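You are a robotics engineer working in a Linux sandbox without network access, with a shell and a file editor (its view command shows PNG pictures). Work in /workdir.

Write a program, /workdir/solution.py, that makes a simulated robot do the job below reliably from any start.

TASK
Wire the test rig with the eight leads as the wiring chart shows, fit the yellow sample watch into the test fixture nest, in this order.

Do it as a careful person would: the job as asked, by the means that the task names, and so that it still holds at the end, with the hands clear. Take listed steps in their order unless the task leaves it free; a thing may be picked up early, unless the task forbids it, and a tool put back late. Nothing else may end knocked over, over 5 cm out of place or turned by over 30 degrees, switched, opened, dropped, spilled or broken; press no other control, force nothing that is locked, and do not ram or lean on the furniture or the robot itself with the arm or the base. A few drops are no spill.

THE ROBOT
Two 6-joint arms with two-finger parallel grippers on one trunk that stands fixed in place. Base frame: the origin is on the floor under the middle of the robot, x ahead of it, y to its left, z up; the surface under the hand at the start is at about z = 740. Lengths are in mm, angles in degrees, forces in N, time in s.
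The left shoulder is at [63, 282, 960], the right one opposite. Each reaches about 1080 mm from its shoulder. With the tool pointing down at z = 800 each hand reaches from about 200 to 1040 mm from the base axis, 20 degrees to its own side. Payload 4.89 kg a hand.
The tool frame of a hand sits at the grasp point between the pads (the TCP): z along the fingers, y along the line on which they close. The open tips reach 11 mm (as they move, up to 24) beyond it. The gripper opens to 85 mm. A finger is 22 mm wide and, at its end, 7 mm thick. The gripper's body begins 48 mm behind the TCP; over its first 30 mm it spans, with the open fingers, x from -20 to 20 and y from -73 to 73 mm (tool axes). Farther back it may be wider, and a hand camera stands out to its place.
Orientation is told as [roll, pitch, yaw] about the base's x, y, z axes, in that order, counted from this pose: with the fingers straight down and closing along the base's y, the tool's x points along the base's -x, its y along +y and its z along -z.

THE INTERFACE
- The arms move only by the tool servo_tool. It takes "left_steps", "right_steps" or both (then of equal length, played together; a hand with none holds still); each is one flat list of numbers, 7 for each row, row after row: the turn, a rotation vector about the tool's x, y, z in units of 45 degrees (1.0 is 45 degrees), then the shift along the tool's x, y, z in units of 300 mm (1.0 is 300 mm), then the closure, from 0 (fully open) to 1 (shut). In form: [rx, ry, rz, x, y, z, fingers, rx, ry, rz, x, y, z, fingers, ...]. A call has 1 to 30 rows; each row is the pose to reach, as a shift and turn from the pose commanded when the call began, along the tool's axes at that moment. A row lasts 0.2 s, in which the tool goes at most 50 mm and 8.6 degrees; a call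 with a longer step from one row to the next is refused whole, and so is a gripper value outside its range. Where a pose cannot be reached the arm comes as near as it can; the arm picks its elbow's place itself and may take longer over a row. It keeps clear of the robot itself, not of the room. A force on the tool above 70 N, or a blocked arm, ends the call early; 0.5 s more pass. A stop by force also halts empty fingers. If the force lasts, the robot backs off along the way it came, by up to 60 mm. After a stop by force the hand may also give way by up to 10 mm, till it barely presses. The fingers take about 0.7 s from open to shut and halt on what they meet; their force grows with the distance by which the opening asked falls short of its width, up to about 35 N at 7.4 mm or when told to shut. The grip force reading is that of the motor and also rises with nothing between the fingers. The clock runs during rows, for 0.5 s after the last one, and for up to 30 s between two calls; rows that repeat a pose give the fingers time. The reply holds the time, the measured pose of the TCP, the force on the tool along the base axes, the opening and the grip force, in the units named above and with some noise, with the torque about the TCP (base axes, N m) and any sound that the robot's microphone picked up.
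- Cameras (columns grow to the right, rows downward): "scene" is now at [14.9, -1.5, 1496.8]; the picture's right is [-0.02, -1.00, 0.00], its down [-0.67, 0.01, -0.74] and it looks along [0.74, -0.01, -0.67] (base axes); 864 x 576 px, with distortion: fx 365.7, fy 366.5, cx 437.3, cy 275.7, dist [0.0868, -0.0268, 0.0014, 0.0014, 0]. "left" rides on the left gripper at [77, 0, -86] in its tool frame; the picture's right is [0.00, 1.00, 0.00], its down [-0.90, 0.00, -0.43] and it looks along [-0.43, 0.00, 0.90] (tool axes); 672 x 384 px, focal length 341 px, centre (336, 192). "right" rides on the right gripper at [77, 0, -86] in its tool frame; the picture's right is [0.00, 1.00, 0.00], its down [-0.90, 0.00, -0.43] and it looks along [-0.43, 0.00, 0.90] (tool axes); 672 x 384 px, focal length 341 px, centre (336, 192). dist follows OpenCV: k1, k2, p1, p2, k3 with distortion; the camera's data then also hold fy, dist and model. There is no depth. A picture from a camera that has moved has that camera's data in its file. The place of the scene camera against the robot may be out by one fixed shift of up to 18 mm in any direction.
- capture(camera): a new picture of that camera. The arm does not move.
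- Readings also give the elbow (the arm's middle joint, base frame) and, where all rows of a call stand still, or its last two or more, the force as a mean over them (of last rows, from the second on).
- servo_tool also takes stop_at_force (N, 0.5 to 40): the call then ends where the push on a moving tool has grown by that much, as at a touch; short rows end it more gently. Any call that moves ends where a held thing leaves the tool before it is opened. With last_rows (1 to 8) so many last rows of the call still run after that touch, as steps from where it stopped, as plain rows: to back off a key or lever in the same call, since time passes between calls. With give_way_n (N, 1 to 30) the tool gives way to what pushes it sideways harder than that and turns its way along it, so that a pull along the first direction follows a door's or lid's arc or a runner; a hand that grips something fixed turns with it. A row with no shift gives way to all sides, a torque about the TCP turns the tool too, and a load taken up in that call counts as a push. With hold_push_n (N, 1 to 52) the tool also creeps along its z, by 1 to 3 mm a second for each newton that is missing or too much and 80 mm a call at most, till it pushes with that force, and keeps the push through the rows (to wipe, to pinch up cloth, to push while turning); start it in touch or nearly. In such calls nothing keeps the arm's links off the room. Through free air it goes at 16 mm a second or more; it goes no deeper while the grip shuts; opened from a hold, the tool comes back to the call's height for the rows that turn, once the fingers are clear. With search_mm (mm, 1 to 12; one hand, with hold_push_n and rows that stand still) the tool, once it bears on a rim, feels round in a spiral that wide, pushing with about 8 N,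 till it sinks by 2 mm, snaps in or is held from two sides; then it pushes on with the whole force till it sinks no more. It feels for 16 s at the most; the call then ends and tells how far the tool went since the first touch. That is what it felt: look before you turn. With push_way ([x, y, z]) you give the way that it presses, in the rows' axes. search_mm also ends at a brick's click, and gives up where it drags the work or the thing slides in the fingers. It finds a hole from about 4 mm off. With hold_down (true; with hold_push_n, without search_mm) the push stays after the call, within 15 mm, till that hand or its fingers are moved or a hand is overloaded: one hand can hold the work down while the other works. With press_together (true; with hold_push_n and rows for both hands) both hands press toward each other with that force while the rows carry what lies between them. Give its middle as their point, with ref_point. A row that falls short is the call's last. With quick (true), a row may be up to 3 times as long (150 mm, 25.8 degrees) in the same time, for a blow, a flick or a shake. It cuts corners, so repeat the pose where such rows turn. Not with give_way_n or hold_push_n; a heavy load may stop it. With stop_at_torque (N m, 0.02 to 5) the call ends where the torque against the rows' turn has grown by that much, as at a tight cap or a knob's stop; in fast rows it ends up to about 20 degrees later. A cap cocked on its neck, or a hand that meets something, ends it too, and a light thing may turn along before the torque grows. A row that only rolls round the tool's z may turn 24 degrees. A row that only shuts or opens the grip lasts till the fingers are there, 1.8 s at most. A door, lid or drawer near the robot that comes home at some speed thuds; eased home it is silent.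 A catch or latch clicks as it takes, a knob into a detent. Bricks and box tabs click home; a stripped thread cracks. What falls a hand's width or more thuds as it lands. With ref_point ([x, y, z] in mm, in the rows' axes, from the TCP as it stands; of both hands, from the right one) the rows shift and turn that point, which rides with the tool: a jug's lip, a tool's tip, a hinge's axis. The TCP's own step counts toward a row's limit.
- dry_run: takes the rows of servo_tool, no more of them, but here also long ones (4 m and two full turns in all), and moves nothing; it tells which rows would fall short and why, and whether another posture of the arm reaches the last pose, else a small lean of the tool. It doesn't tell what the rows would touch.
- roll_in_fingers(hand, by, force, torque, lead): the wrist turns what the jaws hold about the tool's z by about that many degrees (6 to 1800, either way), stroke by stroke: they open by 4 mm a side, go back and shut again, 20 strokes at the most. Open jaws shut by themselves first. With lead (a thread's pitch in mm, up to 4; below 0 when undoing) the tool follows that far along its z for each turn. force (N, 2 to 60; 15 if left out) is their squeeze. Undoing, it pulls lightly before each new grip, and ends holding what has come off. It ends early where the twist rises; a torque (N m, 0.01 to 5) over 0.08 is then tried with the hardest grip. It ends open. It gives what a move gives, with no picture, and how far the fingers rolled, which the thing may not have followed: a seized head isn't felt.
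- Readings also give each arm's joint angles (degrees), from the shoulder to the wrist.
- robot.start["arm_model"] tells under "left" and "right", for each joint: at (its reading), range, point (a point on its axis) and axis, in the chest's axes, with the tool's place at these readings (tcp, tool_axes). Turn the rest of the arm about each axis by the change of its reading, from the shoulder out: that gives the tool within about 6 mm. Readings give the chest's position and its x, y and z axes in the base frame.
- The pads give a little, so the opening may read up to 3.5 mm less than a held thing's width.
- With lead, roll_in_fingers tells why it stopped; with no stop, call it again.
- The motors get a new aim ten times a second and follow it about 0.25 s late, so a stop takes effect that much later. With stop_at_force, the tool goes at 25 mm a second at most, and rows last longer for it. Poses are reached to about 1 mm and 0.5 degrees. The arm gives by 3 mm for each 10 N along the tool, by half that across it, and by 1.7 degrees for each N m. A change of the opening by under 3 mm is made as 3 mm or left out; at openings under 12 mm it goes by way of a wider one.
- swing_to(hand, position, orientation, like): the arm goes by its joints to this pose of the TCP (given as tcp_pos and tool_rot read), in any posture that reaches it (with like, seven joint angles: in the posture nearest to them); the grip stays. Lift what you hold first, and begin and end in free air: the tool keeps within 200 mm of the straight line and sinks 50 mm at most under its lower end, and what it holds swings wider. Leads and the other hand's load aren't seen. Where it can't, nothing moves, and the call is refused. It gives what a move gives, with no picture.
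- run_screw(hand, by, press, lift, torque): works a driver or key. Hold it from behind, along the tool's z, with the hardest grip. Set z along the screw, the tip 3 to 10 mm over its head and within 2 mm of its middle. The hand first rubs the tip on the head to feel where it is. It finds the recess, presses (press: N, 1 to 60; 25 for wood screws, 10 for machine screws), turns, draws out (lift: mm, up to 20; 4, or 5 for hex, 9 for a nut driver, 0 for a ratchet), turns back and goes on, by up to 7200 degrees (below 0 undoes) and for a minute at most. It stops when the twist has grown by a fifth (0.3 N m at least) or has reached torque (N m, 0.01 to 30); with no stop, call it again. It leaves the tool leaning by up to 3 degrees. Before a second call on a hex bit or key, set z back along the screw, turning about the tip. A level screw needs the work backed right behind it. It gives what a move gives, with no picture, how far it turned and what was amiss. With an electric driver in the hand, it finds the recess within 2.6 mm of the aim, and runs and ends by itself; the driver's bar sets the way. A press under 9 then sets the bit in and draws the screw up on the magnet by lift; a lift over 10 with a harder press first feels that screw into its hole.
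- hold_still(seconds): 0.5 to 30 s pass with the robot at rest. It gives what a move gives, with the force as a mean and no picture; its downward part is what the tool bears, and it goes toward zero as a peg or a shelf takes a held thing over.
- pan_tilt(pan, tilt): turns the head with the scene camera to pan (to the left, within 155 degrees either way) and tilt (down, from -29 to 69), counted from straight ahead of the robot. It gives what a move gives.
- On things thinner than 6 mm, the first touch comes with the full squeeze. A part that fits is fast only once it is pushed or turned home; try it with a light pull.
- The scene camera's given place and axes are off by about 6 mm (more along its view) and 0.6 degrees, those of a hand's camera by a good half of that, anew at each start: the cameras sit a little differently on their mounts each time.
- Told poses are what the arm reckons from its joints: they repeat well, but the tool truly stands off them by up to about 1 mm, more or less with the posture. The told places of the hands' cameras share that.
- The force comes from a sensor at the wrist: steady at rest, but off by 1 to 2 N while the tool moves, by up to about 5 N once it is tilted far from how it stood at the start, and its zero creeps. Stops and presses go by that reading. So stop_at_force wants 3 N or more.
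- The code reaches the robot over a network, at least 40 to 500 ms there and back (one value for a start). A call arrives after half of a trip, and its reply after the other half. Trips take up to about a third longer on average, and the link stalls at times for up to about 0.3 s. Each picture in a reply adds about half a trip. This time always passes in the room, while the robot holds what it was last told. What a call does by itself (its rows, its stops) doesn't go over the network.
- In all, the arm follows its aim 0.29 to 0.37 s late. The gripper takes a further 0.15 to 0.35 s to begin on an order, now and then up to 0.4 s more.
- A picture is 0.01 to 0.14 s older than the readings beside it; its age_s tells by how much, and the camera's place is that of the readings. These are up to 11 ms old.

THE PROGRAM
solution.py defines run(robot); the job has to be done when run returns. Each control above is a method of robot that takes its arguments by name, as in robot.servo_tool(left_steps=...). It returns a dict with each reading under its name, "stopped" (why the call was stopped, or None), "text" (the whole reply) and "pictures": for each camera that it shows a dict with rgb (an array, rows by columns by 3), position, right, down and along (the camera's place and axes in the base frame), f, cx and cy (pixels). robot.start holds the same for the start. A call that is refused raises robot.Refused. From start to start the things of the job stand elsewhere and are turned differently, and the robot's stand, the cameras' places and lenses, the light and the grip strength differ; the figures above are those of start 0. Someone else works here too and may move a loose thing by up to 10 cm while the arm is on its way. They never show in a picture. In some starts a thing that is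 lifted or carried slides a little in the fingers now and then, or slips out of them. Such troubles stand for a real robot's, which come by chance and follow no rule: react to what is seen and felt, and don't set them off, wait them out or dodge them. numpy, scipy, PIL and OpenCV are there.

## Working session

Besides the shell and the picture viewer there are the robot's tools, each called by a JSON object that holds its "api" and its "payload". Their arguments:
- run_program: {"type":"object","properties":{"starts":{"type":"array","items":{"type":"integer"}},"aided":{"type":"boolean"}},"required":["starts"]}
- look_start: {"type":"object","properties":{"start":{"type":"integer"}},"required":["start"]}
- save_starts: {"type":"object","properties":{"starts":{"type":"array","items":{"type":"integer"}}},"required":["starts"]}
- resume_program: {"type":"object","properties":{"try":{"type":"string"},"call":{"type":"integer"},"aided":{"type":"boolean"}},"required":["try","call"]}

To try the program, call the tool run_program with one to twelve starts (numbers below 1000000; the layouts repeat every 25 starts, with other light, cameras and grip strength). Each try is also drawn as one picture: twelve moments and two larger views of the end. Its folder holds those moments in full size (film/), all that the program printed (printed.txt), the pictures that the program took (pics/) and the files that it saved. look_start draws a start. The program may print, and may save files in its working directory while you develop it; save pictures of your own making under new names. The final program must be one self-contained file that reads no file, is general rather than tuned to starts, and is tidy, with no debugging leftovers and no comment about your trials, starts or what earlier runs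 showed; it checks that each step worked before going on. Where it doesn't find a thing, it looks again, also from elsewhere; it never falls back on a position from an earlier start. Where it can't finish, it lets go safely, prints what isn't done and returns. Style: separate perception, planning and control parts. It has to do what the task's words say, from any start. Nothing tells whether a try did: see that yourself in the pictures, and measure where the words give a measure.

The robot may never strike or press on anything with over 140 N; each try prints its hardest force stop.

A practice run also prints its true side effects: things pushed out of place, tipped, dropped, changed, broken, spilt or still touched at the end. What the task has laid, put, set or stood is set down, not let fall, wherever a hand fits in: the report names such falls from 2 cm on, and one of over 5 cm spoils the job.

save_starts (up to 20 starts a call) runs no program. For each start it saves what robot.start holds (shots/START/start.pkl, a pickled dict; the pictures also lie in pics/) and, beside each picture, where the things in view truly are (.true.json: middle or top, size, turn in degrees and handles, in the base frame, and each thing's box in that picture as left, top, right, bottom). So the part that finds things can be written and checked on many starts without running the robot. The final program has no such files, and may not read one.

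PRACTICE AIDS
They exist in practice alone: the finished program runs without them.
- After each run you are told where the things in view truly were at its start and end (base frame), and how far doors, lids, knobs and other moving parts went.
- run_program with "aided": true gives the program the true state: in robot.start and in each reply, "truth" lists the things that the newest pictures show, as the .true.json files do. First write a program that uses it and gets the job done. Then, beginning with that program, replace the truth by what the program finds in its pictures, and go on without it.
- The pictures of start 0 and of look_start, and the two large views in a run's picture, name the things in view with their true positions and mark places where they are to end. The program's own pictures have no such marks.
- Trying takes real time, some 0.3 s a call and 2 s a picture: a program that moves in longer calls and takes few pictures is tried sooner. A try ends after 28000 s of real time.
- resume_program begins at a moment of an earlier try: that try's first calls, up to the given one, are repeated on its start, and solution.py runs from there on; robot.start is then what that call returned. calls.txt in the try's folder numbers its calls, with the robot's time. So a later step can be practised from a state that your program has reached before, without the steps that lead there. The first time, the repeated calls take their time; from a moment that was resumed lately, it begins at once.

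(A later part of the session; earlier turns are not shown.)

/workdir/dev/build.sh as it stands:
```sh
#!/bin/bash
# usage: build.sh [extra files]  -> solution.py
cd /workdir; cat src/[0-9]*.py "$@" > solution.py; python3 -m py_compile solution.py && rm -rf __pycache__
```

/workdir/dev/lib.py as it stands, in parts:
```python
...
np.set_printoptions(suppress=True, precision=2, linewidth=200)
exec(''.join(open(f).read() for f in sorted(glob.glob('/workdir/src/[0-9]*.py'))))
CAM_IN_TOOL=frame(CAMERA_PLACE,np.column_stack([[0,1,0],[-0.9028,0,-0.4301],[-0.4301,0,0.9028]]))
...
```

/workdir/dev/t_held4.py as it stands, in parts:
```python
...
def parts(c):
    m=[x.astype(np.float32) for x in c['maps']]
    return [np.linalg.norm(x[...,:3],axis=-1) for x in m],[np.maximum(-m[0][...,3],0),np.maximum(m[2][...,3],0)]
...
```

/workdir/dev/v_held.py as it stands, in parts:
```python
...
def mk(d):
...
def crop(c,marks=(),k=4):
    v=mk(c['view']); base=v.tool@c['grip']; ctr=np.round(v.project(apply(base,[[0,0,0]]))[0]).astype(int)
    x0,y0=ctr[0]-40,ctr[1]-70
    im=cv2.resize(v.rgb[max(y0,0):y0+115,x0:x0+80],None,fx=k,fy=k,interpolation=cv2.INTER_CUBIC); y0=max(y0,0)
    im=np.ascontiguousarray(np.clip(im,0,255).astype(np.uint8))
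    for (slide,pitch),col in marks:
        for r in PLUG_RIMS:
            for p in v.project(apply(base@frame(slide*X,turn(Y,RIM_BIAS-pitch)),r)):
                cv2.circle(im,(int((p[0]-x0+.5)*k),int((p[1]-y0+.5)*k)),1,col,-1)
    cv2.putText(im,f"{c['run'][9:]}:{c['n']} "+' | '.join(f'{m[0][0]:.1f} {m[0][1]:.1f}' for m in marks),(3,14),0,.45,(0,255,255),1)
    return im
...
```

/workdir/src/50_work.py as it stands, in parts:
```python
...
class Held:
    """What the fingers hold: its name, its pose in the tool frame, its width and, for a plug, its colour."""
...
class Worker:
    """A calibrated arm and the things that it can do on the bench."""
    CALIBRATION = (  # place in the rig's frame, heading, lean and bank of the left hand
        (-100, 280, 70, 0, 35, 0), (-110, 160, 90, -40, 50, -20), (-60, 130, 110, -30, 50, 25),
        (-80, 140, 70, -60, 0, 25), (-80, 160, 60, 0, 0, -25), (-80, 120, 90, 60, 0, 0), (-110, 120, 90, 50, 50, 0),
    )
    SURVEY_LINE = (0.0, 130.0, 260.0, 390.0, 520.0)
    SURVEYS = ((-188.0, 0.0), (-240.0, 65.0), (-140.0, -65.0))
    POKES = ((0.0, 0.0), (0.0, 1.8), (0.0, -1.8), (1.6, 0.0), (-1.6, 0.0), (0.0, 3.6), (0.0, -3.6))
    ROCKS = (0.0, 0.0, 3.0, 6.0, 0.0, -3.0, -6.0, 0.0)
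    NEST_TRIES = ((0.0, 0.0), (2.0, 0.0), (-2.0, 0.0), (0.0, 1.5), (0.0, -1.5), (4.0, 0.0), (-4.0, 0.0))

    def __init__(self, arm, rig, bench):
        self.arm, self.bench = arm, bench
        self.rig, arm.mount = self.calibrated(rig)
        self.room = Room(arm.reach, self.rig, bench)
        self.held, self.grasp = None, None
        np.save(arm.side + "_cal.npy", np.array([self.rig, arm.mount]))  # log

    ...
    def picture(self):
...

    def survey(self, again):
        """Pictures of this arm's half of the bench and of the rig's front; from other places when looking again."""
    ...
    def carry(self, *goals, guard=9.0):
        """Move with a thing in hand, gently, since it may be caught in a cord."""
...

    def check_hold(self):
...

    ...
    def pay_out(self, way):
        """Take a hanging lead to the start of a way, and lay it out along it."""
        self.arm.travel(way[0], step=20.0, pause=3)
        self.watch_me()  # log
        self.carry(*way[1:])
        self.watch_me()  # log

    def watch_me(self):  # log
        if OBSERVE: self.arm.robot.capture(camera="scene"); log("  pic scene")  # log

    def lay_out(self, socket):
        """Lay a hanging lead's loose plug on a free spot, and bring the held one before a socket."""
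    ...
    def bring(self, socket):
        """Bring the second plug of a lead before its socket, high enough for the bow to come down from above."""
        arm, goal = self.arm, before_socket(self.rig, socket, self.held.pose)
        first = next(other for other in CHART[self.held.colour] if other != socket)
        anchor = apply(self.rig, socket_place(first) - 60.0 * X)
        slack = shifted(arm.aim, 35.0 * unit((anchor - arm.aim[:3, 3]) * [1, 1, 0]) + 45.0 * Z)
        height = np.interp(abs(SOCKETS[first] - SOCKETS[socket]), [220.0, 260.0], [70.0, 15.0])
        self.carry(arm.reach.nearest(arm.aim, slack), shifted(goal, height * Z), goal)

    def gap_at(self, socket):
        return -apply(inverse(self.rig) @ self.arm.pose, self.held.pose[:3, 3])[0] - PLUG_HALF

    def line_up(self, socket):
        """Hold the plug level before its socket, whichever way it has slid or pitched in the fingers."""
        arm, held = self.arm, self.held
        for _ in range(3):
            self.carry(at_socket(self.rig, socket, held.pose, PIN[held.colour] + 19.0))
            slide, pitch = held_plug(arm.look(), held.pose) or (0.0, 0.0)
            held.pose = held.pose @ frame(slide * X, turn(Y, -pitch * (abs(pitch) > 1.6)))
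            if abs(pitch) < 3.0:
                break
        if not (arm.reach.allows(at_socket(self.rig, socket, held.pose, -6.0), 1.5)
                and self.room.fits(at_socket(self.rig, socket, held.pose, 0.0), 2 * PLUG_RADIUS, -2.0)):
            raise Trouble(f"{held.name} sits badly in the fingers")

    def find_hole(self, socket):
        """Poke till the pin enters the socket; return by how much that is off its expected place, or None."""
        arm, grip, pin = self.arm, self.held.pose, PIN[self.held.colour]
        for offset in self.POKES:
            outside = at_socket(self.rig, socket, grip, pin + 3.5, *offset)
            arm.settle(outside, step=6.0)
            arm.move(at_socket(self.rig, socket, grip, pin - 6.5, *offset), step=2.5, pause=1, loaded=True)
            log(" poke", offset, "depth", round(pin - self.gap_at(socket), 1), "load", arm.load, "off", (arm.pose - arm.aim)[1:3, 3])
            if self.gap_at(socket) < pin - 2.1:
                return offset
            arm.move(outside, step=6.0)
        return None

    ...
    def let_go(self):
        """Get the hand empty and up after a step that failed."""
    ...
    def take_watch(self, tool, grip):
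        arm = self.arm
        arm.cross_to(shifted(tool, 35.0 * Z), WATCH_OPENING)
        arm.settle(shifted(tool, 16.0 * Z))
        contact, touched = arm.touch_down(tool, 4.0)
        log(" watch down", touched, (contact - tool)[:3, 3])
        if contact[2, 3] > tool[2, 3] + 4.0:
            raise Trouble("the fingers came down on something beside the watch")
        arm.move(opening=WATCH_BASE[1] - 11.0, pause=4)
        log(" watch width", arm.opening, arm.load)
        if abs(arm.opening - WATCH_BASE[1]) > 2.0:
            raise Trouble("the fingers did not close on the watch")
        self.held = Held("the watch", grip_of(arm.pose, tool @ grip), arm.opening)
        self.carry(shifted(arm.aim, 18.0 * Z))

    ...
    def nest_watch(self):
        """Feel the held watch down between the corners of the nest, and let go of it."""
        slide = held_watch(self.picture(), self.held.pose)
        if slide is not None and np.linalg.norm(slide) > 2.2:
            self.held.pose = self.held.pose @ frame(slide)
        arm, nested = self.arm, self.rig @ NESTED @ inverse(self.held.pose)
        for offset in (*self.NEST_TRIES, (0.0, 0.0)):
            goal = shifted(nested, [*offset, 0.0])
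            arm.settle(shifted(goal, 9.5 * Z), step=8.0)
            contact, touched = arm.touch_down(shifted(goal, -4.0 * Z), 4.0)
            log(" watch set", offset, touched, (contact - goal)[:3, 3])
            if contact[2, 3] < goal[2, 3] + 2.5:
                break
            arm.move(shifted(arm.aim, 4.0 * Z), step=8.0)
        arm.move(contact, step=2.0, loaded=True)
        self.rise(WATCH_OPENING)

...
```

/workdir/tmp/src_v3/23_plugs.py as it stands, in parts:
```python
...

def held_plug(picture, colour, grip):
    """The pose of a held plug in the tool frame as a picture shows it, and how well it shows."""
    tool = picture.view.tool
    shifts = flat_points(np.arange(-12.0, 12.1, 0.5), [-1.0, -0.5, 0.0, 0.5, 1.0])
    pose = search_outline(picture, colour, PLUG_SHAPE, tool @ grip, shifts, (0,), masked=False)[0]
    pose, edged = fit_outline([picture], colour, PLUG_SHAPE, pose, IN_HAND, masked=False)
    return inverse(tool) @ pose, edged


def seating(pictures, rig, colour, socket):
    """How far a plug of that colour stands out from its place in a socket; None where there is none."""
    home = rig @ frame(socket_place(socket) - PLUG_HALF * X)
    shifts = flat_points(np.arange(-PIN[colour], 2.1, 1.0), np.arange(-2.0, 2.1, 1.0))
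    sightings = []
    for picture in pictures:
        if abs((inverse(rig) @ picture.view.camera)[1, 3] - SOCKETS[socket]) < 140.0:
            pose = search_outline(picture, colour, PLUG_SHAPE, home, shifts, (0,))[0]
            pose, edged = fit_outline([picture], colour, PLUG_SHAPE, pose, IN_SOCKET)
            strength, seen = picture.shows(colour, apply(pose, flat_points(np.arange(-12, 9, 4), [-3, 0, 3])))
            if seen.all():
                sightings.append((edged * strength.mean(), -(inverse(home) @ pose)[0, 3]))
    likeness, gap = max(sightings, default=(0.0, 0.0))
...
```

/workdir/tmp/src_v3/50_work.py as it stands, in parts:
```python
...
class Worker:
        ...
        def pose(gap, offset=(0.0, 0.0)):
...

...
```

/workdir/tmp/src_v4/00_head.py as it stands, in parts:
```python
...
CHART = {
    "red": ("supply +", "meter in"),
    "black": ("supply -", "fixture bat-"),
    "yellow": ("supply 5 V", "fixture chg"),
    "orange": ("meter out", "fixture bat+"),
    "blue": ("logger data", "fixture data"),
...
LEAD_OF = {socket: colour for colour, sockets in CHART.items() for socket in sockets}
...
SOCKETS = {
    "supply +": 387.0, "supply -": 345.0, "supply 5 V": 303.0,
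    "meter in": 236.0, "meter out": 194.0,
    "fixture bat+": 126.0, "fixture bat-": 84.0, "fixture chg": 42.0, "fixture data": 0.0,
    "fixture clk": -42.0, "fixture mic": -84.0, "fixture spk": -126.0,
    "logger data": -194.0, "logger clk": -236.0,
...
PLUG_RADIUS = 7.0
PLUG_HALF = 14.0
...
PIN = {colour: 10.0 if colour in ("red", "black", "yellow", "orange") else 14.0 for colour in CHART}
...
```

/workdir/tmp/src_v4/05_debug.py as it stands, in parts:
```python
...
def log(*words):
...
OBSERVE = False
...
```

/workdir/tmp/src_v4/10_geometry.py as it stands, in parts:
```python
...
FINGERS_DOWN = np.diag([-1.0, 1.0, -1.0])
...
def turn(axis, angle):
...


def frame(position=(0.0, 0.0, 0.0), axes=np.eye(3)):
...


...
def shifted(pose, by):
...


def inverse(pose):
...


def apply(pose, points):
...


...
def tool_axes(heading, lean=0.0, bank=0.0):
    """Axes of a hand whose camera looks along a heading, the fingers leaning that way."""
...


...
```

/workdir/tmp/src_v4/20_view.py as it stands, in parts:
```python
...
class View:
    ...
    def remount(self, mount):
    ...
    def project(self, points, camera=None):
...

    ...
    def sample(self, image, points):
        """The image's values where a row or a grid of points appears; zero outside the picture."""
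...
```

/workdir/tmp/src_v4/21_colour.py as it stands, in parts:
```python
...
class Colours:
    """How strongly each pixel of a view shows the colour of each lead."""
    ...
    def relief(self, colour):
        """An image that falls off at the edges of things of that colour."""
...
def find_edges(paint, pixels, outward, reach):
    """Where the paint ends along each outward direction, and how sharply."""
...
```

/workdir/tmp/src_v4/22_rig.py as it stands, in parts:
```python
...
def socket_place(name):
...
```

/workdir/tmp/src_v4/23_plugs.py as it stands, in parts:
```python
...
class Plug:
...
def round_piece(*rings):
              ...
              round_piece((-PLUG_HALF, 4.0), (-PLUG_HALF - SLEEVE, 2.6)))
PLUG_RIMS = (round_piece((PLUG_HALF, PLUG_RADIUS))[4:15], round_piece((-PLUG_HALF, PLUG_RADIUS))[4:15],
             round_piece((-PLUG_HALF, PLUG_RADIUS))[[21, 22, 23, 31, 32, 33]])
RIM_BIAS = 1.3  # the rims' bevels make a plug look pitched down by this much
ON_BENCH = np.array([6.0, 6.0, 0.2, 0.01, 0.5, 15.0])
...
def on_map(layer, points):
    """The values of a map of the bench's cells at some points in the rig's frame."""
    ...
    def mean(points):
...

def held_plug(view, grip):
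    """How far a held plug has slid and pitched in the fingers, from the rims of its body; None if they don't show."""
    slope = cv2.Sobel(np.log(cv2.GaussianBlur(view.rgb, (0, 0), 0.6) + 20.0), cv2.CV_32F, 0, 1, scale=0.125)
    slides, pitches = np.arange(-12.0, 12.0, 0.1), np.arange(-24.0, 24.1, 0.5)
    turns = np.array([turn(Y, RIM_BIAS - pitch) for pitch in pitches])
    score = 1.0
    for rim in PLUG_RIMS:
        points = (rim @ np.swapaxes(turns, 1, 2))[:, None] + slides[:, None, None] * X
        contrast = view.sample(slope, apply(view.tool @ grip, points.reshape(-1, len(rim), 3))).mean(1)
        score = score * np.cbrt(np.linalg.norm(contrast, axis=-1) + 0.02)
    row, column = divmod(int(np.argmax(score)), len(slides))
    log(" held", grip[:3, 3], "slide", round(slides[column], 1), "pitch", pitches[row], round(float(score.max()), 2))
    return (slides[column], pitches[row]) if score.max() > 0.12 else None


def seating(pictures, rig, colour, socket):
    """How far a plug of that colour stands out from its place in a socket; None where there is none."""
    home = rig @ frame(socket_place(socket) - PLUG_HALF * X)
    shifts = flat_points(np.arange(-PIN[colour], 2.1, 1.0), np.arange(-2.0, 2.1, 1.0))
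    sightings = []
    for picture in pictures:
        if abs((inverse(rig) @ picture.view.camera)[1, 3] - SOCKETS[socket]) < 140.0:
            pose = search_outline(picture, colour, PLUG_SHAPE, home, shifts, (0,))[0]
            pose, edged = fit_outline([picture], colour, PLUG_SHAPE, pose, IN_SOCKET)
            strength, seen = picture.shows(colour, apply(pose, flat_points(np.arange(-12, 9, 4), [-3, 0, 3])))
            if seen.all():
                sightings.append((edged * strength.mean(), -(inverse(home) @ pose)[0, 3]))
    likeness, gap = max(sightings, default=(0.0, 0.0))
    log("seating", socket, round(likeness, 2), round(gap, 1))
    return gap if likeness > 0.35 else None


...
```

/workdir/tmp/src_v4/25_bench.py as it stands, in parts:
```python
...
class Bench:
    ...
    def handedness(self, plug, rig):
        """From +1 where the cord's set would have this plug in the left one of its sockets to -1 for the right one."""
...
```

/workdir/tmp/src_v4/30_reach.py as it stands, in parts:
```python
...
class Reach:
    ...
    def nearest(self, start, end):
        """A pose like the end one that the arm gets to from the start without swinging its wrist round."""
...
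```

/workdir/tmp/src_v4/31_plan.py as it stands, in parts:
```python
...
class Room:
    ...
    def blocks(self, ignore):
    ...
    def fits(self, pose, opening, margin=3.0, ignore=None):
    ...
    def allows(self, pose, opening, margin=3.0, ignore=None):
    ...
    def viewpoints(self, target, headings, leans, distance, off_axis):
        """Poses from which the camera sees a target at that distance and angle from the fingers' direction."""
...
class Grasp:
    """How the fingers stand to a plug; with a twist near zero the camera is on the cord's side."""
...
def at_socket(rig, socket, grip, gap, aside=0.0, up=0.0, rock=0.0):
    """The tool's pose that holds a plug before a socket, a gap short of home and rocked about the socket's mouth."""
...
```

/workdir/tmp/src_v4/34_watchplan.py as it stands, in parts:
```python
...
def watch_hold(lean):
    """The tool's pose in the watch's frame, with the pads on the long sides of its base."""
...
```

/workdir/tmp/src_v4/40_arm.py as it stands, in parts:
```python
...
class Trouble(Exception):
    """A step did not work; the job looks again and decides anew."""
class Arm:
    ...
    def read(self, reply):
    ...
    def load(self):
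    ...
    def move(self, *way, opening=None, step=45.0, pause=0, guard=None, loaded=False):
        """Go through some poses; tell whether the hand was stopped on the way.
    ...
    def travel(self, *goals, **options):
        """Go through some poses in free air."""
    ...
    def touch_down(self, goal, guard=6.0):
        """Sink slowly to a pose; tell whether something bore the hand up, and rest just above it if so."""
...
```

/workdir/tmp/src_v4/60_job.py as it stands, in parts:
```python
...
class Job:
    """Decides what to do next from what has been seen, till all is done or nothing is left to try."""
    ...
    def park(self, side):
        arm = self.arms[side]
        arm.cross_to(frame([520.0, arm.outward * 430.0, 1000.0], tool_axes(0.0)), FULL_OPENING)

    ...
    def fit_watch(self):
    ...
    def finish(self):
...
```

```bash
cd /workdir && python3 - <<'EOF'
p='src/23_plugs.py'; s=open(p).read()
a=s.index('def held_plug'); b=s.index('def seating')
s=s[:a]+'''def held_plug(picture, colour, grip):
    """How far a held plug has slid and pitched in the fingers, from the rims of its body; None if they don't show."""
    view = picture.view
    layers = np.dstack([np.log(cv2.GaussianBlur(view.rgb, (0, 0), 0.6) + 20.0), picture.relief(colour)])
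    slope = cv2.Sobel(layers.astype(np.float32), cv2.CV_32F, 0, 1, scale=0.125)
    slides, pitches = np.arange(-12.0, 12.0, 0.1), np.arange(-24.0, 24.1, 0.5)
    turns = np.array([turn(Y, RIM_BIAS - pitch) for pitch in pitches])
    score = 1.0
    for rim, inward in PLUG_RIMS:
        points = (rim @ np.swapaxes(turns, 1, 2))[:, None] + slides[:, None, None] * X
        across = view.sample(slope, apply(view.tool @ grip, points.reshape(-1, len(rim), 3))).mean(1)
        contrast = np.linalg.norm(across[:, :3], axis=-1)
        if inward:
            contrast = 0.25 * contrast + np.maximum(inward * across[:, 3], 0.0)
        score = score * np.cbrt(contrast + 0.02)
    row, column = divmod(int(np.argmax(score)), len(slides))
    log(" held", grip[:3, 3], "slide", round(slides[column], 1), "pitch", pitches[row], round(float(score.max()), 2))
    return (slides[column], pitches[row]) if score.max() > 0.12 else None


'''+s[b:]
s=s.replace('''PLUG_RIMS = (round_piece((PLUG_HALF, PLUG_RADIUS))[4:15], round_piece((-PLUG_HALF, PLUG_RADIUS))[4:15],
             round_piece((-PLUG_HALF, PLUG_RADIUS))[[21, 22, 23, 31, 32, 33]])
RIM_BIAS = 1.3 ''','''PLUG_RIMS = (  # arcs that show of a held plug, and for those on its outline whether it lies up or down the picture
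    (round_piece((PLUG_HALF, PLUG_RADIUS))[4:15], -1.0),
    (round_piece((-PLUG_HALF, PLUG_RADIUS))[4:15], 0.0),
    (round_piece((-PLUG_HALF, PLUG_RADIUS))[[21, 22, 23, 31, 32, 33]], 1.0),
)
RIM_BIAS = 1.0 ''')
open(p,'w').write(s)
p='src/50_work.py'; s=open(p).read()
a=s.index('    def line_up'); b=s.index('    def find_hole')
s=s[:a]+'''    def line_up(self, socket):
        """Hold the plug before its socket, and allow for how it has slid or pitched in the fingers."""
        held = self.held
        self.carry(at_socket(self.rig, socket, held.pose, PIN[held.colour] + 19.0))
        slide, pitch = held_plug(self.picture(), held.colour, held.pose) or (0.0, 0.0)
        grip = plan_level(self.room, socket, held.pose, slide, pitch)
        if grip is None:
            raise Trouble(f"{held.name} sits badly in the fingers")
        held.pose = grip

'''+s[b:]
open(p,'w').write(s)
p='src/31_plan.py'; s=open(p).read()
s+='''

def plan_level(room, socket, grip, slide, pitch):
    """The grip to reckon with for a plug that has slid and pitched; None if it is better taken anew.

    Some of the pitch may stay where the hand has no room to take it all out.
    """
    if abs(pitch) > 9.5:
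        return None
    for rest in (0.0, 2.0, 4.0):
        correction = np.sign(pitch) * max(abs(pitch) - rest, 0.0) * (abs(pitch) > 1.6)
        level = grip @ frame(slide * X, turn(Y, -correction))
        if (room.reach.allows(at_socket(room.rig, socket, level, -9.0), 1.5)
                and room.fits(at_socket(room.rig, socket, level, 0.0), 2 * PLUG_RADIUS, -2.0)):
            return level
    return None
'''
open(p,'w').write(s)
EOF
sed -i 's/for r in PLUG_RIMS:/for r,_ in PLUG_RIMS:/' dev/v_held.py
cat > dev/t_held5.py <<'EOF'
__name__='x'
STARTS_=1
exec(open('/workdir/dev/v_held.py').read())
D=pickle.load(open('/workdir/tmp/held3.pkl','rb')); R=[]
for c in D:
    v=mk(c['view']); v.remount(inverse(v.told)@v.camera); t=time.time(); r=held_plug(Colours(v,c['rig']),c['col'],c['grip']); R.append(r)
    if abs(r[1])>3: print(c['run'][9:],c['n'],c['col'],np.round(r,1),'was',c['slide'],c['pitch'])
print(np.percentile(R,[2,10,50,90,98],axis=0).T,time.time()-t)
EOF
python3 dev/t_held5.py; cat src/32_floor.py src/33_order.py
```

```text
33 114 blue [1.2 5. ] was 1.7 4.5
35 27 red [2.1 3.5] was 1.6 4.0
35 36 red [2.  3.5] was 1.2 3.5
35 61 yellow [0.1 4.5] was -0.8 4.5
35 117 blue [0.2 3.5] was 1.2 3.5
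51 137 red [1.8 4.5] was 1.2 4.0
54 136 orange [-1. 15.] was -2.7 -5.5
55 44 black [2.4 3.5] was 1.7 3.5
55 134 purple [-2. 11.] was -1.4 10.5
55 153 purple [-0.   3.5] was 1.1 3.0
59 99 white [0.1 3.5] was 0.7 4.5
59 108 blue [1.7 8. ] was 2.1 6.5
61 113 black [ 1.6 -4.5] was 0.1 -4.5
[[-1.6 -1.1  0.3  1.5  2. ]
 [-1.6 -0.5  0.5  2.5  4.6]] 0.11223149299621582


# ---------------------------------------------------------------------------
# Planning: where to lay a lead
# ---------------------------------------------------------------------------

def outside_bow(colour, points):
    """How far some points in the rig's frame lie outside the bow that a lead makes once it is wired."""
    first, second = (SOCKETS[socket] for socket in CHART[colour])
    half = abs(first - second) / 2
    reach = 2 * PLUG_HALF + SLEEVE + np.sqrt(2 * (CORD_LENGTH / np.pi) ** 2 - half ** 2)
    radius = min(half, 70.0)
    aside = np.abs(points[..., 1] - (first + second) / 2) - half
    return np.hypot(np.maximum(aside + radius, 0.0), np.maximum(-points[..., 0] - reach + radius, 0.0)) - radius


class Floor:
    """Maps in the rig's frame of what speaks against laying one lead's plugs and cord on each part of the bench."""

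    def __init__(self, rig, bench, colour, for_long=False):
        self.rig, self.colour = rig, colour
        cells = bench_cells(np.eye(4), PLUG_RADIUS)
        waiting = [other for other in CHART if other != colour and bench.open_sockets(other)]
        wired = [other for other in CHART if other != colour and not bench.open_sockets(other)]
        loose = bench.distance_to(waiting)
        self.plugs = 6.0 * ramp(loose, 42.0, 0.0) ** 2 + 4.0 * ramp(bench.distance_to(wired), 38.0, 0.0) ** 2
        self.plugs += 2.0 * ramp(cells[..., 0], -220.0, -255.0) + ramp(cells[..., 0], -130.0, -80.0)
        self.cords = ramp(loose, 14.0, 0.0) * (6.0 if for_long else 1.0)
        for plug in bench.loose:
            if plug.colour != colour:
                apart = np.linalg.norm(cells - apply(inverse(rig), plug.place), axis=-1)
                self.plugs += 6.0 * ramp(apart, 55.0, 15.0)
                self.cords += ramp(apart, 35.0, 10.0) * (20.0 if for_long else 3.0)
        for plug, _ in bench.setbacks:
            if plug.colour == colour:
                self.plugs += 6.0 * ramp(np.linalg.norm(cells - apply(inverse(rig), plug.place), axis=-1), 60.0, 15.0)
        if for_long and waiting:
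            bows = np.min([outside_bow(other, cells) for other in waiting], 0)
            self.plugs += 8.0 * ramp(bows, 55.0, 0.0)
            self.cords += 2.0 * ramp(bows, 20.0, -20.0)
        barred = (cells[..., 0] < -262.0) | (cells[..., 0] > -50.0) | (np.abs(cells[..., 1]) > BENCH_HALF - 110.0)
        if bench.watch is not None:
            apart = np.linalg.norm((cells - apply(inverse(rig), bench.watch[:3, 3]))[..., :2], axis=-1)
            self.plugs += 30.0 * ramp(apart, 115.0, 70.0)
            barred |= apart < 70.0
        self.plugs[barred] = self.cords[barred] = 1000.0

    def plug_costs(self, places, ways):
        """The costs of landing plugs that point along some ways; they tend to land short."""
        return on_map(self.plugs, places[:, None] + np.arange(-45.0, 31.0, 15.0)[:, None] * ways[:, None]).mean(1)

    def cord_costs(self, starts, ends):
        return on_map(self.cords, starts[:, None] + np.linspace(0.1, 0.9, 30)[:, None] * (ends - starts)[:, None]).mean(1)

    def ranked(self, places, ways, costs):
        """Poses of a plug in the base frame with their costs, the cheapest first."""
        order = np.argsort(costs)[:np.sum(costs < 30.0)]
        for index in (*order[:400], *order[400::7]):
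            pose = frame([*places[index], PLUG_RADIUS - SOCKET_HEIGHT], turn(Z, heading_of(ways[index])))
            yield self.rig @ pose, float(costs[index])

    def tails(self, socket):
        """Poses for the loose plug while the other is in a socket: cord drawn out, on the side of its own socket."""
        side = np.sign(sum(SOCKETS[either] - SOCKETS[socket] for either in CHART[self.colour]))
        root = np.array([-PLUG_HALF - HANG_OFFSET, SOCKETS[socket]])
        lengths, angles = grid(np.arange(180.0, 301.0, 5.0), np.radians(np.arange(40.0, 84.0, 2.0))).reshape(-1, 2).T
        ways = np.column_stack([-np.cos(angles), side * np.sin(angles)])
        places = root + lengths[:, None] * ways
        costs = self.plug_costs(places, ways) + self.cord_costs(places, root) + ((300.0 - lengths) / 120.0) ** 2
        return self.ranked(places, ways, costs)

    def berths(self):
        """Poses for one plug of a lead that lies straight and out of the way, the other being behind it."""
        x, y, angles = grid(np.arange(-250.0, -70.0, 10.0), np.arange(-600.0, 601.0, 12.0),
                            np.radians([*range(50, 131, 8), *range(-130, -49, 8)])).reshape(-1, 3).T
        places, ways = np.column_stack([x, y]), np.column_stack([np.cos(angles), np.sin(angles)])
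        others = places - LAID_LENGTH * ways
        ends = self.plug_costs(places, ways), self.plug_costs(others, -ways)
        home = np.mean([SOCKETS[socket] for socket in CHART[self.colour]])
        costs = np.minimum(*ends) + 0.4 * np.maximum(*ends) + self.cord_costs(places, others)
        return self.ranked(places, ways, costs + 0.001 * np.abs((y + others[:, 1]) / 2 - home))


def paying_out(tail, goal, grip):
    """The tool's poses that land the plug of a hanging lead at a tail's place, and pay the cord out to a goal."""
    root = apply(goal @ grip, -HANG_OFFSET * X)
    way = unit((root - tail[:3, 3]) * [1, 1, 0])
    tip = tail[:3, 3] - 26.0 * way - PLUG_RADIUS * Z
    runs, heights = PAYING_OUT
    length = (root - tip) @ way
    poses = [shifted(goal, tip + runs[0] * way + (LEAD_HANG + 60.0) * Z - root)]
    for run in (*(run for run in runs if run < length), length):
        poses.append(shifted(goal, tip + run * way + np.interp(run, runs, heights) * Z - root))
    return poses


def plan_tail(room, colour, socket, grip):
    """The tool's way that lays a hanging lead out and ends before a socket, the loose plug's pose and the cost."""
    goal = before_socket(room.rig, socket, grip)
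    for tail, cost in Floor(room.rig, room.bench, colour).tails(socket):
        way = paying_out(tail, goal, grip)
        if all(room.reach.allows(pose) for pose in way):
            return way + [goal], tail, cost
    return None


def plan_berth(room, colour, grip):
    """The tool's way that lays a hanging lead straight and out of the way, or None."""
    for head, _ in Floor(room.rig, room.bench, colour, for_long=True).berths():
        goal = head @ inverse(grip)
        way = paying_out(head @ frame(-LAID_LENGTH * X), goal, grip)
        if all(room.reach.allows(pose) for pose in way) and room.allows(goal, 30.0, 8.0):
            return way + [goal]
    return None


# ---------------------------------------------------------------------------
# Planning: which lead comes next
# ---------------------------------------------------------------------------

@dataclass
class Errand:
    """An arm taking a plug to a socket or, without one, moving the plug's lead out of the way."""
    side: str
    plug: Plug
    socket: str
    cost: float


def obstacles(bench, rig, waiting):
    """For each waiting lead the others that lie on it, and those that its bow would bury or that bar its sockets."""
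    places = {colour: apply(inverse(rig), [plug.place for plug in bench.plugs(colour)]) for colour in waiting}
    distances = {colour: bench.distance_to([colour]) for colour in waiting}
    layers = {colour: (bench.berthed.get(colour, (0, 0))[1], places[colour][:, 0].max()) for colour in waiting}
    above, before = ({colour: set() for colour in waiting} for _ in range(2))
    for colour, other in itertools.permutations(waiting, 2):
        nearest = min(on_map(distances[one], places[two]).min() for one, two in ((colour, other), (other, colour)))
        if layers[other] > layers[colour] and nearest < 25.0:
            above[colour].add(other)
        margins = outside_bow(colour, places[other])
        fronts = np.array([socket_place(socket) - 8.0 * X for socket in CHART[colour]])
        if margins.min() < 12.0 or margins.max() < 35.0 or on_map(distances[other], fronts).min() < 16.0:
            before[colour].add(other)
    return above, before


def can_all_be_wired(needs, moved):
    left = set(needs)
    while ready := {colour for colour in left if not (needs[colour] - moved) & left}:
        left -= ready
    return not left


def next_leads(bench, rig, waiting):
    """The leads that can be wired now without burying another, and else the one to move out of the way first."""
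    above, before = obstacles(bench, rig, waiting)
    settled = {colour for colour, (count, _) in bench.berthed.items() if count >= 2}
    above = {colour: above[colour] - set(bench.berthed) for colour in waiting}
    needs = {colour: above[colour] | (before[colour] - settled) for colour in waiting}
    log("needs", {c[:3]: (sorted(o[:3] for o in above[c]), sorted(o[:3] for o in before[c])) for c in waiting})
    ready = [colour for colour in waiting if not needs[colour]]
    if ready:
        return ready, None
    movable = sorted(set(waiting) - settled, key=lambda colour: (colour in bench.berthed, len(above[colour]), colour))
    choices = (moved for count in range(1, len(movable) + 1) for moved in itertools.combinations(movable, count))
    colour = next(moved for moved in choices if can_all_be_wired(needs, set(moved)))[0]
    while above[colour]:
        colour = min(above[colour])
    return [], colour


def errands(bench, rooms, colour, wiring):
    """All ways to take a loose plug of a lead, into a socket or just to move it."""
    sockets = bench.open_sockets(colour) if wiring else [None]
    for plug, socket, (side, room) in itertools.product(bench.plugs(colour), sockets, rooms.items()):
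        grasp = plan_grasp(room, plug, socket)
        if grasp is None:
            continue
        others = bench.distance_to(set(CHART) - {colour})
        cost = grasp.cost + 4.0 * len(bench.setbacks_at(plug)) + 2.0 * (plug.likeness < 0.8)
        cost += 4.0 * ramp(on_map(others, apply(inverse(room.rig), plug.place)), 24.0, 6.0)
        if socket is None:
            cost += 0.004 * abs(plug.place[1] - room.reach.shoulder[1])
        elif not room.reach.allows(frame(apply(room.rig, socket_place(socket)), tool_axes(0.0, 22.0))):
            cost += 8.0
        elif len(sockets) == 2 and grasp.direct:
            plan = plan_tail(room, colour, socket, grip_of(grasp.tool(plug.pose), plug.pose))
            cost += plan[2] if plan else 20.0
            cost += 2.0 - 2.0 * bench.handedness(plug, room.rig) * np.sign(sum(SOCKETS[socket] - SOCKETS[name] for name in sockets))
        yield Errand(side, plug, socket, cost)


def next_errand(bench, rooms, active, colours):
    """What to do next with the leads of some colours, or None. A lead that has been begun is finished first."""
    def best(leads, wiring):
        ways = [way for colour in leads for way in errands(bench, rooms, colour, wiring)]
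        return min(ways, key=lambda way: way.cost + 0.5 * (way.side != active), default=None)

    begun = [colour for colour in colours if len(bench.open_sockets(colour)) == 1]
    waiting = [colour for colour in colours if len(bench.open_sockets(colour)) == 2 and bench.plugs(colour)]
    if begun or not waiting:
        return best(begun, True)
    ready, in_the_way = next_leads(bench, rooms[active].rig, waiting)
    return best(ready, True) or best([in_the_way] if in_the_way else [], False) or best(waiting, True)
```

```bash
cd /workdir && cat > dev/mk_resume.py <<'EOF'
# usage: mk_resume.py RUN body.py -> tmp/x.py with the calibration of that run built in
import sys, numpy as np
run=sys.argv[1]
cal={s:np.load(f'/workdir/runs/{run}/{s}_cal.npy').tolist() for s in ('left','right')}
open('/workdir/tmp/x.py','w').write(f'''
CAL = {cal}
Worker.calibrated = lambda self, rig: tuple(np.array(CAL[self.arm.side]))
def resumed(robot, active):
    job = Job(robot)
    job.workers = {{side: Worker(arm, None, job.bench) for side, arm in job.arms.items()}}
    job.active = active
    return job
'''+open(sys.argv[2]).read())
EOF
cat > dev/x_w2.py <<'EOF'
def run(robot):
    job = resumed(robot, "left"); w = job.workers["left"]; arm = w.arm
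    arm.asked = 29.0
    lean = np.degrees(np.arccos(-arm.pose[2, 2]))
    w.held = Held("the watch", inverse(watch_hold(lean)), 40.0)
    print(lean, arm.opening, arm.pose[:3, 3])
    try: w.check_hold()
    except Trouble as t:
        print(t); w.let_go()
    job.survey("left")
    job.fit_watch(); job.finish(); print(job.nested)
EOF
python3 dev/mk_resume.py 018_start35 dev/x_w2.py && ./dev/build.sh tmp/x.py; cat dev/sum.py
```

```text
import sys,glob,re
run=sys.argv[1]
for d in sorted(glob.glob(f'/workdir/runs/{run}_start*'),key=lambda d:int(d.split('start')[1])):
    L=[l.rstrip() for l in open(d+'/log.txt')]
    ev=[]; n=0; cur=''; nb=0
    for l in L:
        t=l.split(None,1)[1]
        if t.startswith('pic'): n+=1
        if t.startswith('PLUG'): cur=t.split()[1]+'>'+t.split('->')[1].strip()
        if t.startswith('berth'): nb+=1
        if t.startswith(('TROUBLE','RESEAT','REWORK','drawn')) or 'thud' in t or 'left the tool' in t: ev.append(f'[{n}] '+t[:70])
        if t.startswith('poke') and not t.startswith('poke (0.0, 0.0)'): ev.append(f'[{n}] {cur} '+t[:30])
        if t.startswith('push') and not t.startswith('push 0.0'): ev.append(f'[{n}] {cur} '+t[:42])
        if t.startswith('watch set') and '(0.0, 0.0)' not in t: ev.append(f'[{n}] '+t[:60])
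        if t.startswith('held'):
            m=re.search(r'slide (\S+) pitch (\S+) (\S+)',t)
            if abs(float(m[1]))>2.5 or abs(float(m[2]))>3.5 or float(m[3])<0.13: ev.append(f'[{n}] {cur} {m[0]}')
    print(d.split('/')[-1],n,'pics',nb,'berths',open(d+'/printed.txt').read().strip().splitlines()[-1][:40])
    for e in ev[:int(sys.argv[2]) if len(sys.argv)>2 else 14]: print('    ',e)
```

{"api": "resume_program", "payload": {"try": "018_start35", "call": 645}}

```text
start 35: the program ran to its end; ended at 1654 s after 43 calls; force stops 0; side effects: none; picture: runs/020_start35/film.png
truly, at the start (base frame, mm): red lead middle [852.0, 185.0, 743.0]; red plug middle [764.0, 224.0, 747.0], turned -98.0 degrees; red plug middle [757.0, 180.0, 747.0], turned -98.0 degrees; black lead middle [801.0, -34.0, 744.0]; black plug middle [699.0, -13.0, 747.0], turned -90.0 degrees; black plug middle [690.0, -54.0, 747.0], turned -91.0 degrees; yellow lead middle [786.0, 305.0, 743.0]; yellow plug middle [686.0, 349.0, 747.0], turned -72.0 degrees; yellow plug middle [700.0, 307.0, 747.0], turned -72.0 degrees; orange lead middle [793.0, 11.0, 744.0]; orange plug middle [726.0, 99.0, 747.0], turned -131.0 degrees; orange plug middle [701.0, 65.0, 747.0], turned -128.0 degrees; blue lead middle [854.0, -316.0, 743.0]; blue plug middle [767.0, -299.0, 747.0], turned -101.0 degrees; blue plug middle [758.0, -342.0, 747.0], turned -101.0 degrees; white lead middle [859.0, -117.0, 747.0]
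truly, at the end (base frame, mm): red lead middle [793.0, 245.0, 751.0]; red plug middle [885.0, 171.0, 770.0], turned 89.0 degrees; red plug middle [886.0, 322.0, 770.0], turned 91.0 degrees; black lead middle [807.0, 150.0, 755.0]; black plug middle [884.0, 19.0, 770.0], turned 89.0 degrees; black plug middle [885.0, 280.0, 770.0], turned 90.0 degrees; yellow lead middle [814.0, 114.0, 753.0]; yellow plug middle [886.0, -23.0, 770.0], turned 89.0 degrees; yellow plug middle [886.0, 238.0, 770.0], turned 90.0 degrees; orange lead middle [784.0, 93.0, 763.0]; orange plug middle [886.0, 61.0, 770.0], turned -90.0 degrees; orange plug middle [886.0, 129.0, 770.0], turned -89.0 degrees; blue lead middle [796.0, -166.0, 751.0]; blue plug middle [887.0, -259.0, 770.0], turned 89.0 degrees; blue plug middle [888.0, -65.0, 770.0], turned 90.0 degrees; white lead middle [800.0, -203.0, 751.0]
25.80162462277635 32.9 [867.  -65.8 857.3]
the watch has slipped
True
```

```bash
cd /workdir && grep -v "seating\| pic " runs/020_start35/log.txt | cut -c1-170
```

```text
  16   STOP stopped in row 9 (left hand): the force on the tool changed by as much as was asked; the c [684.2 -64.4 787.9] [0.8 0.  1.9]
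  29 watch 0.96 [693.1 -64.1 768.4]
  31 survey left blu(905,-65,1) gre(905,-156,-0) gaps {} 10
  36 watch 0.95 [693.3 -63.8 768.3]
  39 watch 0.9 [693.1 -64.2 768.3]
  39  tilt [-1.7 -0.3] 1.0
  39  watch at (array([-206.4,    0.9,   -2.1]), 1)
  42  watch down False [ 0.1  0.  -0.7]
  44  watch width 40.0 [0. 0. 0.]
  52  watch held [ 1.3  0.4 -1.3] 0.53
  58   STOP stopped in row 7 (right hand): the force on the tool changed by as much as was asked; the  [931.  -64.9 837.4] [ 0.1 -0.1  1.2]
  58  watch set (0.0, 0.0) True [ 0.4 -0.  -0.7]
  63 watch 0.85 [932.1 -63.8 838.3]
  66 watch 0.87 [932.2 -63.6 838.3]
  66  tilt [-2.2 -0.3] 0.97
  66  watch at (array([31.9,  1.1, 69. ]), 0)
  68   astray [ 0.8 -2.6 -1.7] [-0.8  2.9  1.1]
```

View /workdir/runs/020_start35/film.png

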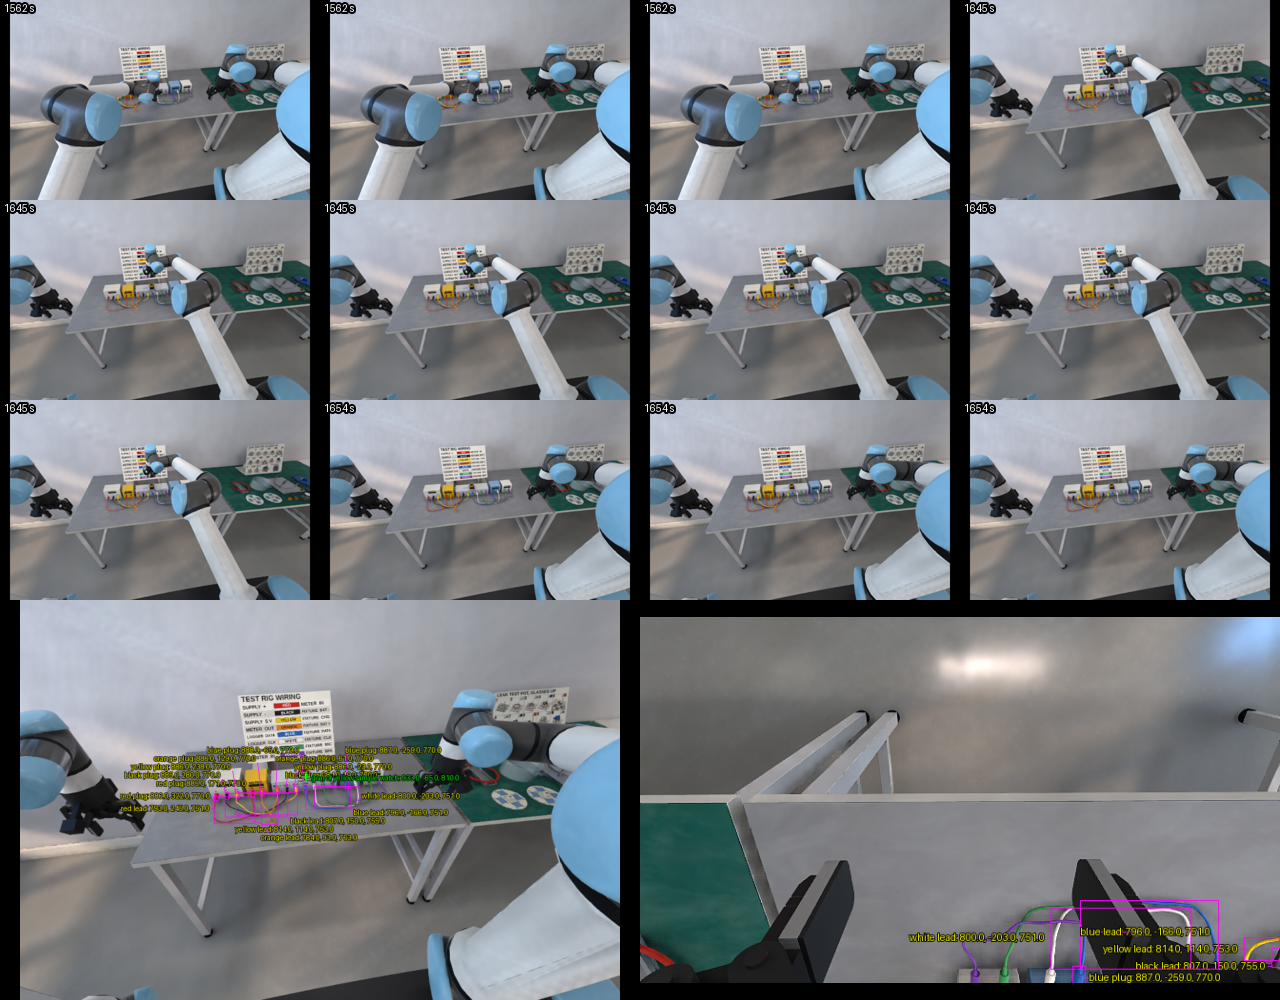

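```bash
cd /workdir && cat > dev/final.py <<'EOF'
"""Build the final solution.py from src without the debug parts."""
import ast, glob, re, collections
text=''.join(open(f).read() for f in sorted(glob.glob('/workdir/src/[0-9]*.py')) if '05_debug' not in f)
out=[]
for l in text.splitlines():
    t=l.strip()
    if t.endswith('# log') or re.match(r'(if .*: )?log(_cover)?\(',t): continue
    out.append(l.rstrip())
text='\n'.join(out)+'\n'
text=re.sub(r'\n{4,}','\n\n\n',text)
text=re.sub(r'\n\n\n(    )',r'\n\n\1',text)
text=re.sub(r'([^\n])\n\n(# -{70,}\n# [^\n]*\n# -{70,})',r'\1\n\n\n\2',text)
open('/workdir/solution.py','w').write(text)
tree=ast.parse(text)
words=collections.Counter(re.findall(r'[A-Za-z_]\w*',text))
for n in ast.walk(tree):
    names=[]
    if isinstance(n,(ast.FunctionDef,ast.ClassDef)): names=[n.name]
    if isinstance(n,ast.Name) and isinstance(n.ctx,ast.Store): names=[n.id]
    if isinstance(n,ast.Attribute) and isinstance(n.ctx,ast.Store): names=[n.attr]
    if isinstance(n,ast.alias): names=[n.asname or n.name]
    for x in names:
        if words[x]<2 and not x.startswith('__') and x!='run': print('unused',x)
    if isinstance(n,ast.FunctionDef):
        loads={m.id for m in ast.walk(n) if isinstance(m,ast.Name) and isinstance(m.ctx,ast.Load)}
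        for m in ast.walk(n):
            if isinstance(m,ast.Name) and isinstance(m.ctx,ast.Store) and m.id not in loads and m.id!='_': print('unused local',n.name,m.id)
        for a in n.args.args:
            if a.arg not in loads and a.arg!='self': print('unused arg',n.name,a.arg)
for i,l in enumerate(text.splitlines(),1):
    if len(l)>120: print(i,len(l),l.strip()[:150])
print(len(text.splitlines()),'lines', [w for w in ('log(','np.save','OBSERVE','open(','truth') if re.search(r'(?<![.\w])'+re.escape(w),text)])
EOF
python3 dev/final.py
```

```text
unused arg gap_at socket
unused local take_watch touched
unused local nest_watch touched
385 122 edges, sharpness = find_edges(picture.relief(colour), view.project(apply(placed, points)), outward, reach)
977 121 blocks.append(apply(inverse(self.rig), self.bench.watch[:3, 3]) + [(-30.0, -30.0, -30.0), (30.0, 30.0, 0.0)])
1069 124 grasps += [Grasp(twist, lean, along, opening, shallow, True, cost + 0.05 * abs(lean - 10.0) + 0.04 * abs(twist))
1154 122 return on_map(self.cords, starts[:, None] + np.linspace(0.1, 0.9, 30)[:, None] * (ends - starts)[:, None]).mean(1)
1289 132 cost += 2.0 - 2.0 * bench.handedness(plug, room.rig) * np.sign(sum(SOCKETS[socket] - SOCKETS[name] for name in sockets))
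1512 124 poses = [self.rig @ frame([ahead, (y + aside) * self.arm.outward, 165.0], tool_axes(0.0)) for y in self.SURVEY_LINE]
1542 122 poses = self.room.viewpoints(plug.place, (first, first + 12, first - 12, first + 180, 0.0), (0.0, 12.0, 25.0),
1703 126 goal = at_socket(self.rig, socket, self.held.pose, np.clip(self.gap_at(socket) - 10.0, -9.0, -4.0), *offset, rock)
1785 123 arm.move(arm.reach.nearest(arm.aim, shifted(arm.aim, (np.clip(here[0], -235.0, -75.0) - here[0]) * X)), guard=12.0)
1808 127 for headings, leans in (((0.0, -25.0, 25.0), (0.0, 10.0, 20.0, 30.0)), ((40.0, 25.0, -40.0, 0.0), (30.0, 40.0, 50.0))):
1878 122 arm.travel(*(shifted(start, leg) for leg in (8.0 * Z, way * [1, 1, 0] + 8.0 * Z, way + 30.0 * Z)), guard=12.0)
2067 lines []
```

```bash
cd /workdir && ls shots | sort -n | tr '\n' ' '; python3 - <<'EOF'
def sub(p,*pairs):
    s=open(p).read()
    for a,b in pairs:
        assert a in s,(p,a)
        s=s.replace(a,b)
    open(p,'w').write(s)
sub('src/21_colour.py',('''                edges, sharpness = find_edges(picture.relief(colour), view.project(apply(placed, points)), outward, reach)
''','''                pixels = view.project(apply(placed, points))
                edges, sharpness = find_edges(picture.relief(colour), pixels, outward, reach)
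'''))
sub('src/31_plan.py',('''            blocks.append(apply(inverse(self.rig), self.bench.watch[:3, 3]) + [(-30.0, -30.0, -30.0), (30.0, 30.0, 0.0)])
''','''            top = apply(inverse(self.rig), self.bench.watch[:3, 3])
            blocks.append(top + [(-30.0, -30.0, -30.0), (30.0, 30.0, 0.0)])
'''),('''            grasps += [Grasp(twist, lean, along, opening, shallow, True, cost + 0.05 * abs(lean - 10.0) + 0.04 * abs(twist))
''','''            grasps += [Grasp(twist, lean, along, opening, shallow, True,
                             cost + 0.05 * abs(lean - 10.0) + 0.04 * abs(twist))
'''))
sub('src/32_floor.py',('''        return on_map(self.cords, starts[:, None] + np.linspace(0.1, 0.9, 30)[:, None] * (ends - starts)[:, None]).mean(1)
''','''        shares = np.linspace(0.1, 0.9, 30)[:, None]
        return on_map(self.cords, starts[:, None] + shares * (ends - starts)[:, None]).mean(1)
'''))
sub('src/33_order.py',('''            cost += 2.0 - 2.0 * bench.handedness(plug, room.rig) * np.sign(sum(SOCKETS[socket] - SOCKETS[name] for name in sockets))
''','''            cost += 2.0 + 2.0 * bench.handedness(plug, room.rig) * np.sign(span_from(socket))
'''))
sub('src/32_floor.py',('''        side = np.sign(sum(SOCKETS[either] - SOCKETS[socket] for either in CHART[self.colour]))
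''','''        side = np.sign(span_from(socket))
'''),('''def outside_bow(''','''def partner_of(socket):
    return next(other for other in CHART[LEAD_OF[socket]] if other != socket)


def span_from(socket):
    """How far to the left of a socket the other one of its lead is."""
    return SOCKETS[partner_of(socket)] - SOCKETS[socket]


def outside_bow('''))
sub('src/50_work.py',
('''        poses = [self.rig @ frame([ahead, (y + aside) * self.arm.outward, 165.0], tool_axes(0.0)) for y in self.SURVEY_LINE]
''','''        poses = [self.rig @ frame([ahead, (y + aside) * self.arm.outward, 165.0], FINGERS_DOWN)
                 for y in self.SURVEY_LINE]
'''),
('''            poses = self.room.viewpoints(plug.place, (first, first + 12, first - 12, first + 180, 0.0), (0.0, 12.0, 25.0),
                                         165.0, 11.0)
            pose = next(poses, None)
''','''            headings = (first, first + 12.0, first - 12.0, first + 180.0, 0.0)
            pose = next(self.room.viewpoints(plug.place, headings, (0.0, 12.0, 25.0), 165.0, 11.0), None)
'''),
('''        first = next(other for other in CHART[self.held.colour] if other != socket)
        anchor = apply(self.rig, socket_place(first) - 60.0 * X)
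''','''        anchor = apply(self.rig, socket_place(partner_of(socket)) - 60.0 * X)
'''),
('''abs(SOCKETS[first] - SOCKETS[socket])''','''abs(span_from(socket))'''),
('''    def gap_at(self, socket):
''','''    def gap(self):
        """How far the held plug's shoulder is from the rig's front."""
'''),
('''            goal = at_socket(self.rig, socket, self.held.pose, np.clip(self.gap_at(socket) - 10.0, -9.0, -4.0), *offset, rock)
''','''            goal = at_socket(self.rig, socket, self.held.pose, np.clip(self.gap() - 10.0, -9.0, -4.0), *offset, rock)
'''),
('self.gap_at(socket)','self.gap()'),
('''        arm.move(arm.reach.nearest(arm.aim, shifted(arm.aim, (np.clip(here[0], -235.0, -75.0) - here[0]) * X)), guard=12.0)
''','''        inward = (np.clip(here[0], -235.0, -75.0) - here[0]) * X
        arm.move(arm.reach.nearest(arm.aim, shifted(arm.aim, inward)), guard=12.0)
'''),
('''        for headings, leans in (((0.0, -25.0, 25.0), (0.0, 10.0, 20.0, 30.0)), ((40.0, 25.0, -40.0, 0.0), (30.0, 40.0, 50.0))):
''','''        for headings, leans in self.WATCH_VIEWS:
'''),
('''    NEST_TRIES =''','''    WATCH_VIEWS = (  # headings and leans to choose from for each of two looks
        ((0.0, -25.0, 25.0), (0.0, 10.0, 20.0, 30.0)), ((40.0, 25.0, -40.0, 0.0), (30.0, 40.0, 50.0)))
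    NEST_TRIES ='''),
('''            arm.travel(*(shifted(start, leg) for leg in (8.0 * Z, way * [1, 1, 0] + 8.0 * Z, way + 30.0 * Z)), guard=12.0)
''','''            legs = (8.0 * Z, way * [1, 1, 0] + 8.0 * Z, way + 30.0 * Z)
            arm.travel(*(shifted(start, leg) for leg in legs), guard=12.0)
'''),
('''        contact, touched = arm.touch_down(tool, 4.0)
        log(" watch down", touched, ''','''        contact, _ = arm.touch_down(tool, 4.0)
        log(" watch down", '''),
('''            contact, touched = arm.touch_down(shifted(goal, -4.0 * Z), 4.0)
            log(" watch set", offset, touched, ''','''            contact, _ = arm.touch_down(shifted(goal, -4.0 * Z), 4.0)
            log(" watch set", offset, '''),
('''        self.watch_me()  # log
''',''),
('''    def watch_me(self):  # log
        if OBSERVE: self.arm.robot.capture(camera="scene"); log("  pic scene")  # log

''',''),
)
EOF
sed -i 's/tool_axes(0.0)), FULL_OPENING/FINGERS_DOWN), FULL_OPENING/' src/60_job.py; python3 dev/final.py; ./dev/build.sh
```

```text
0 1 2 3 4 5 6 7 8 9 10 11 2084 lines []
```

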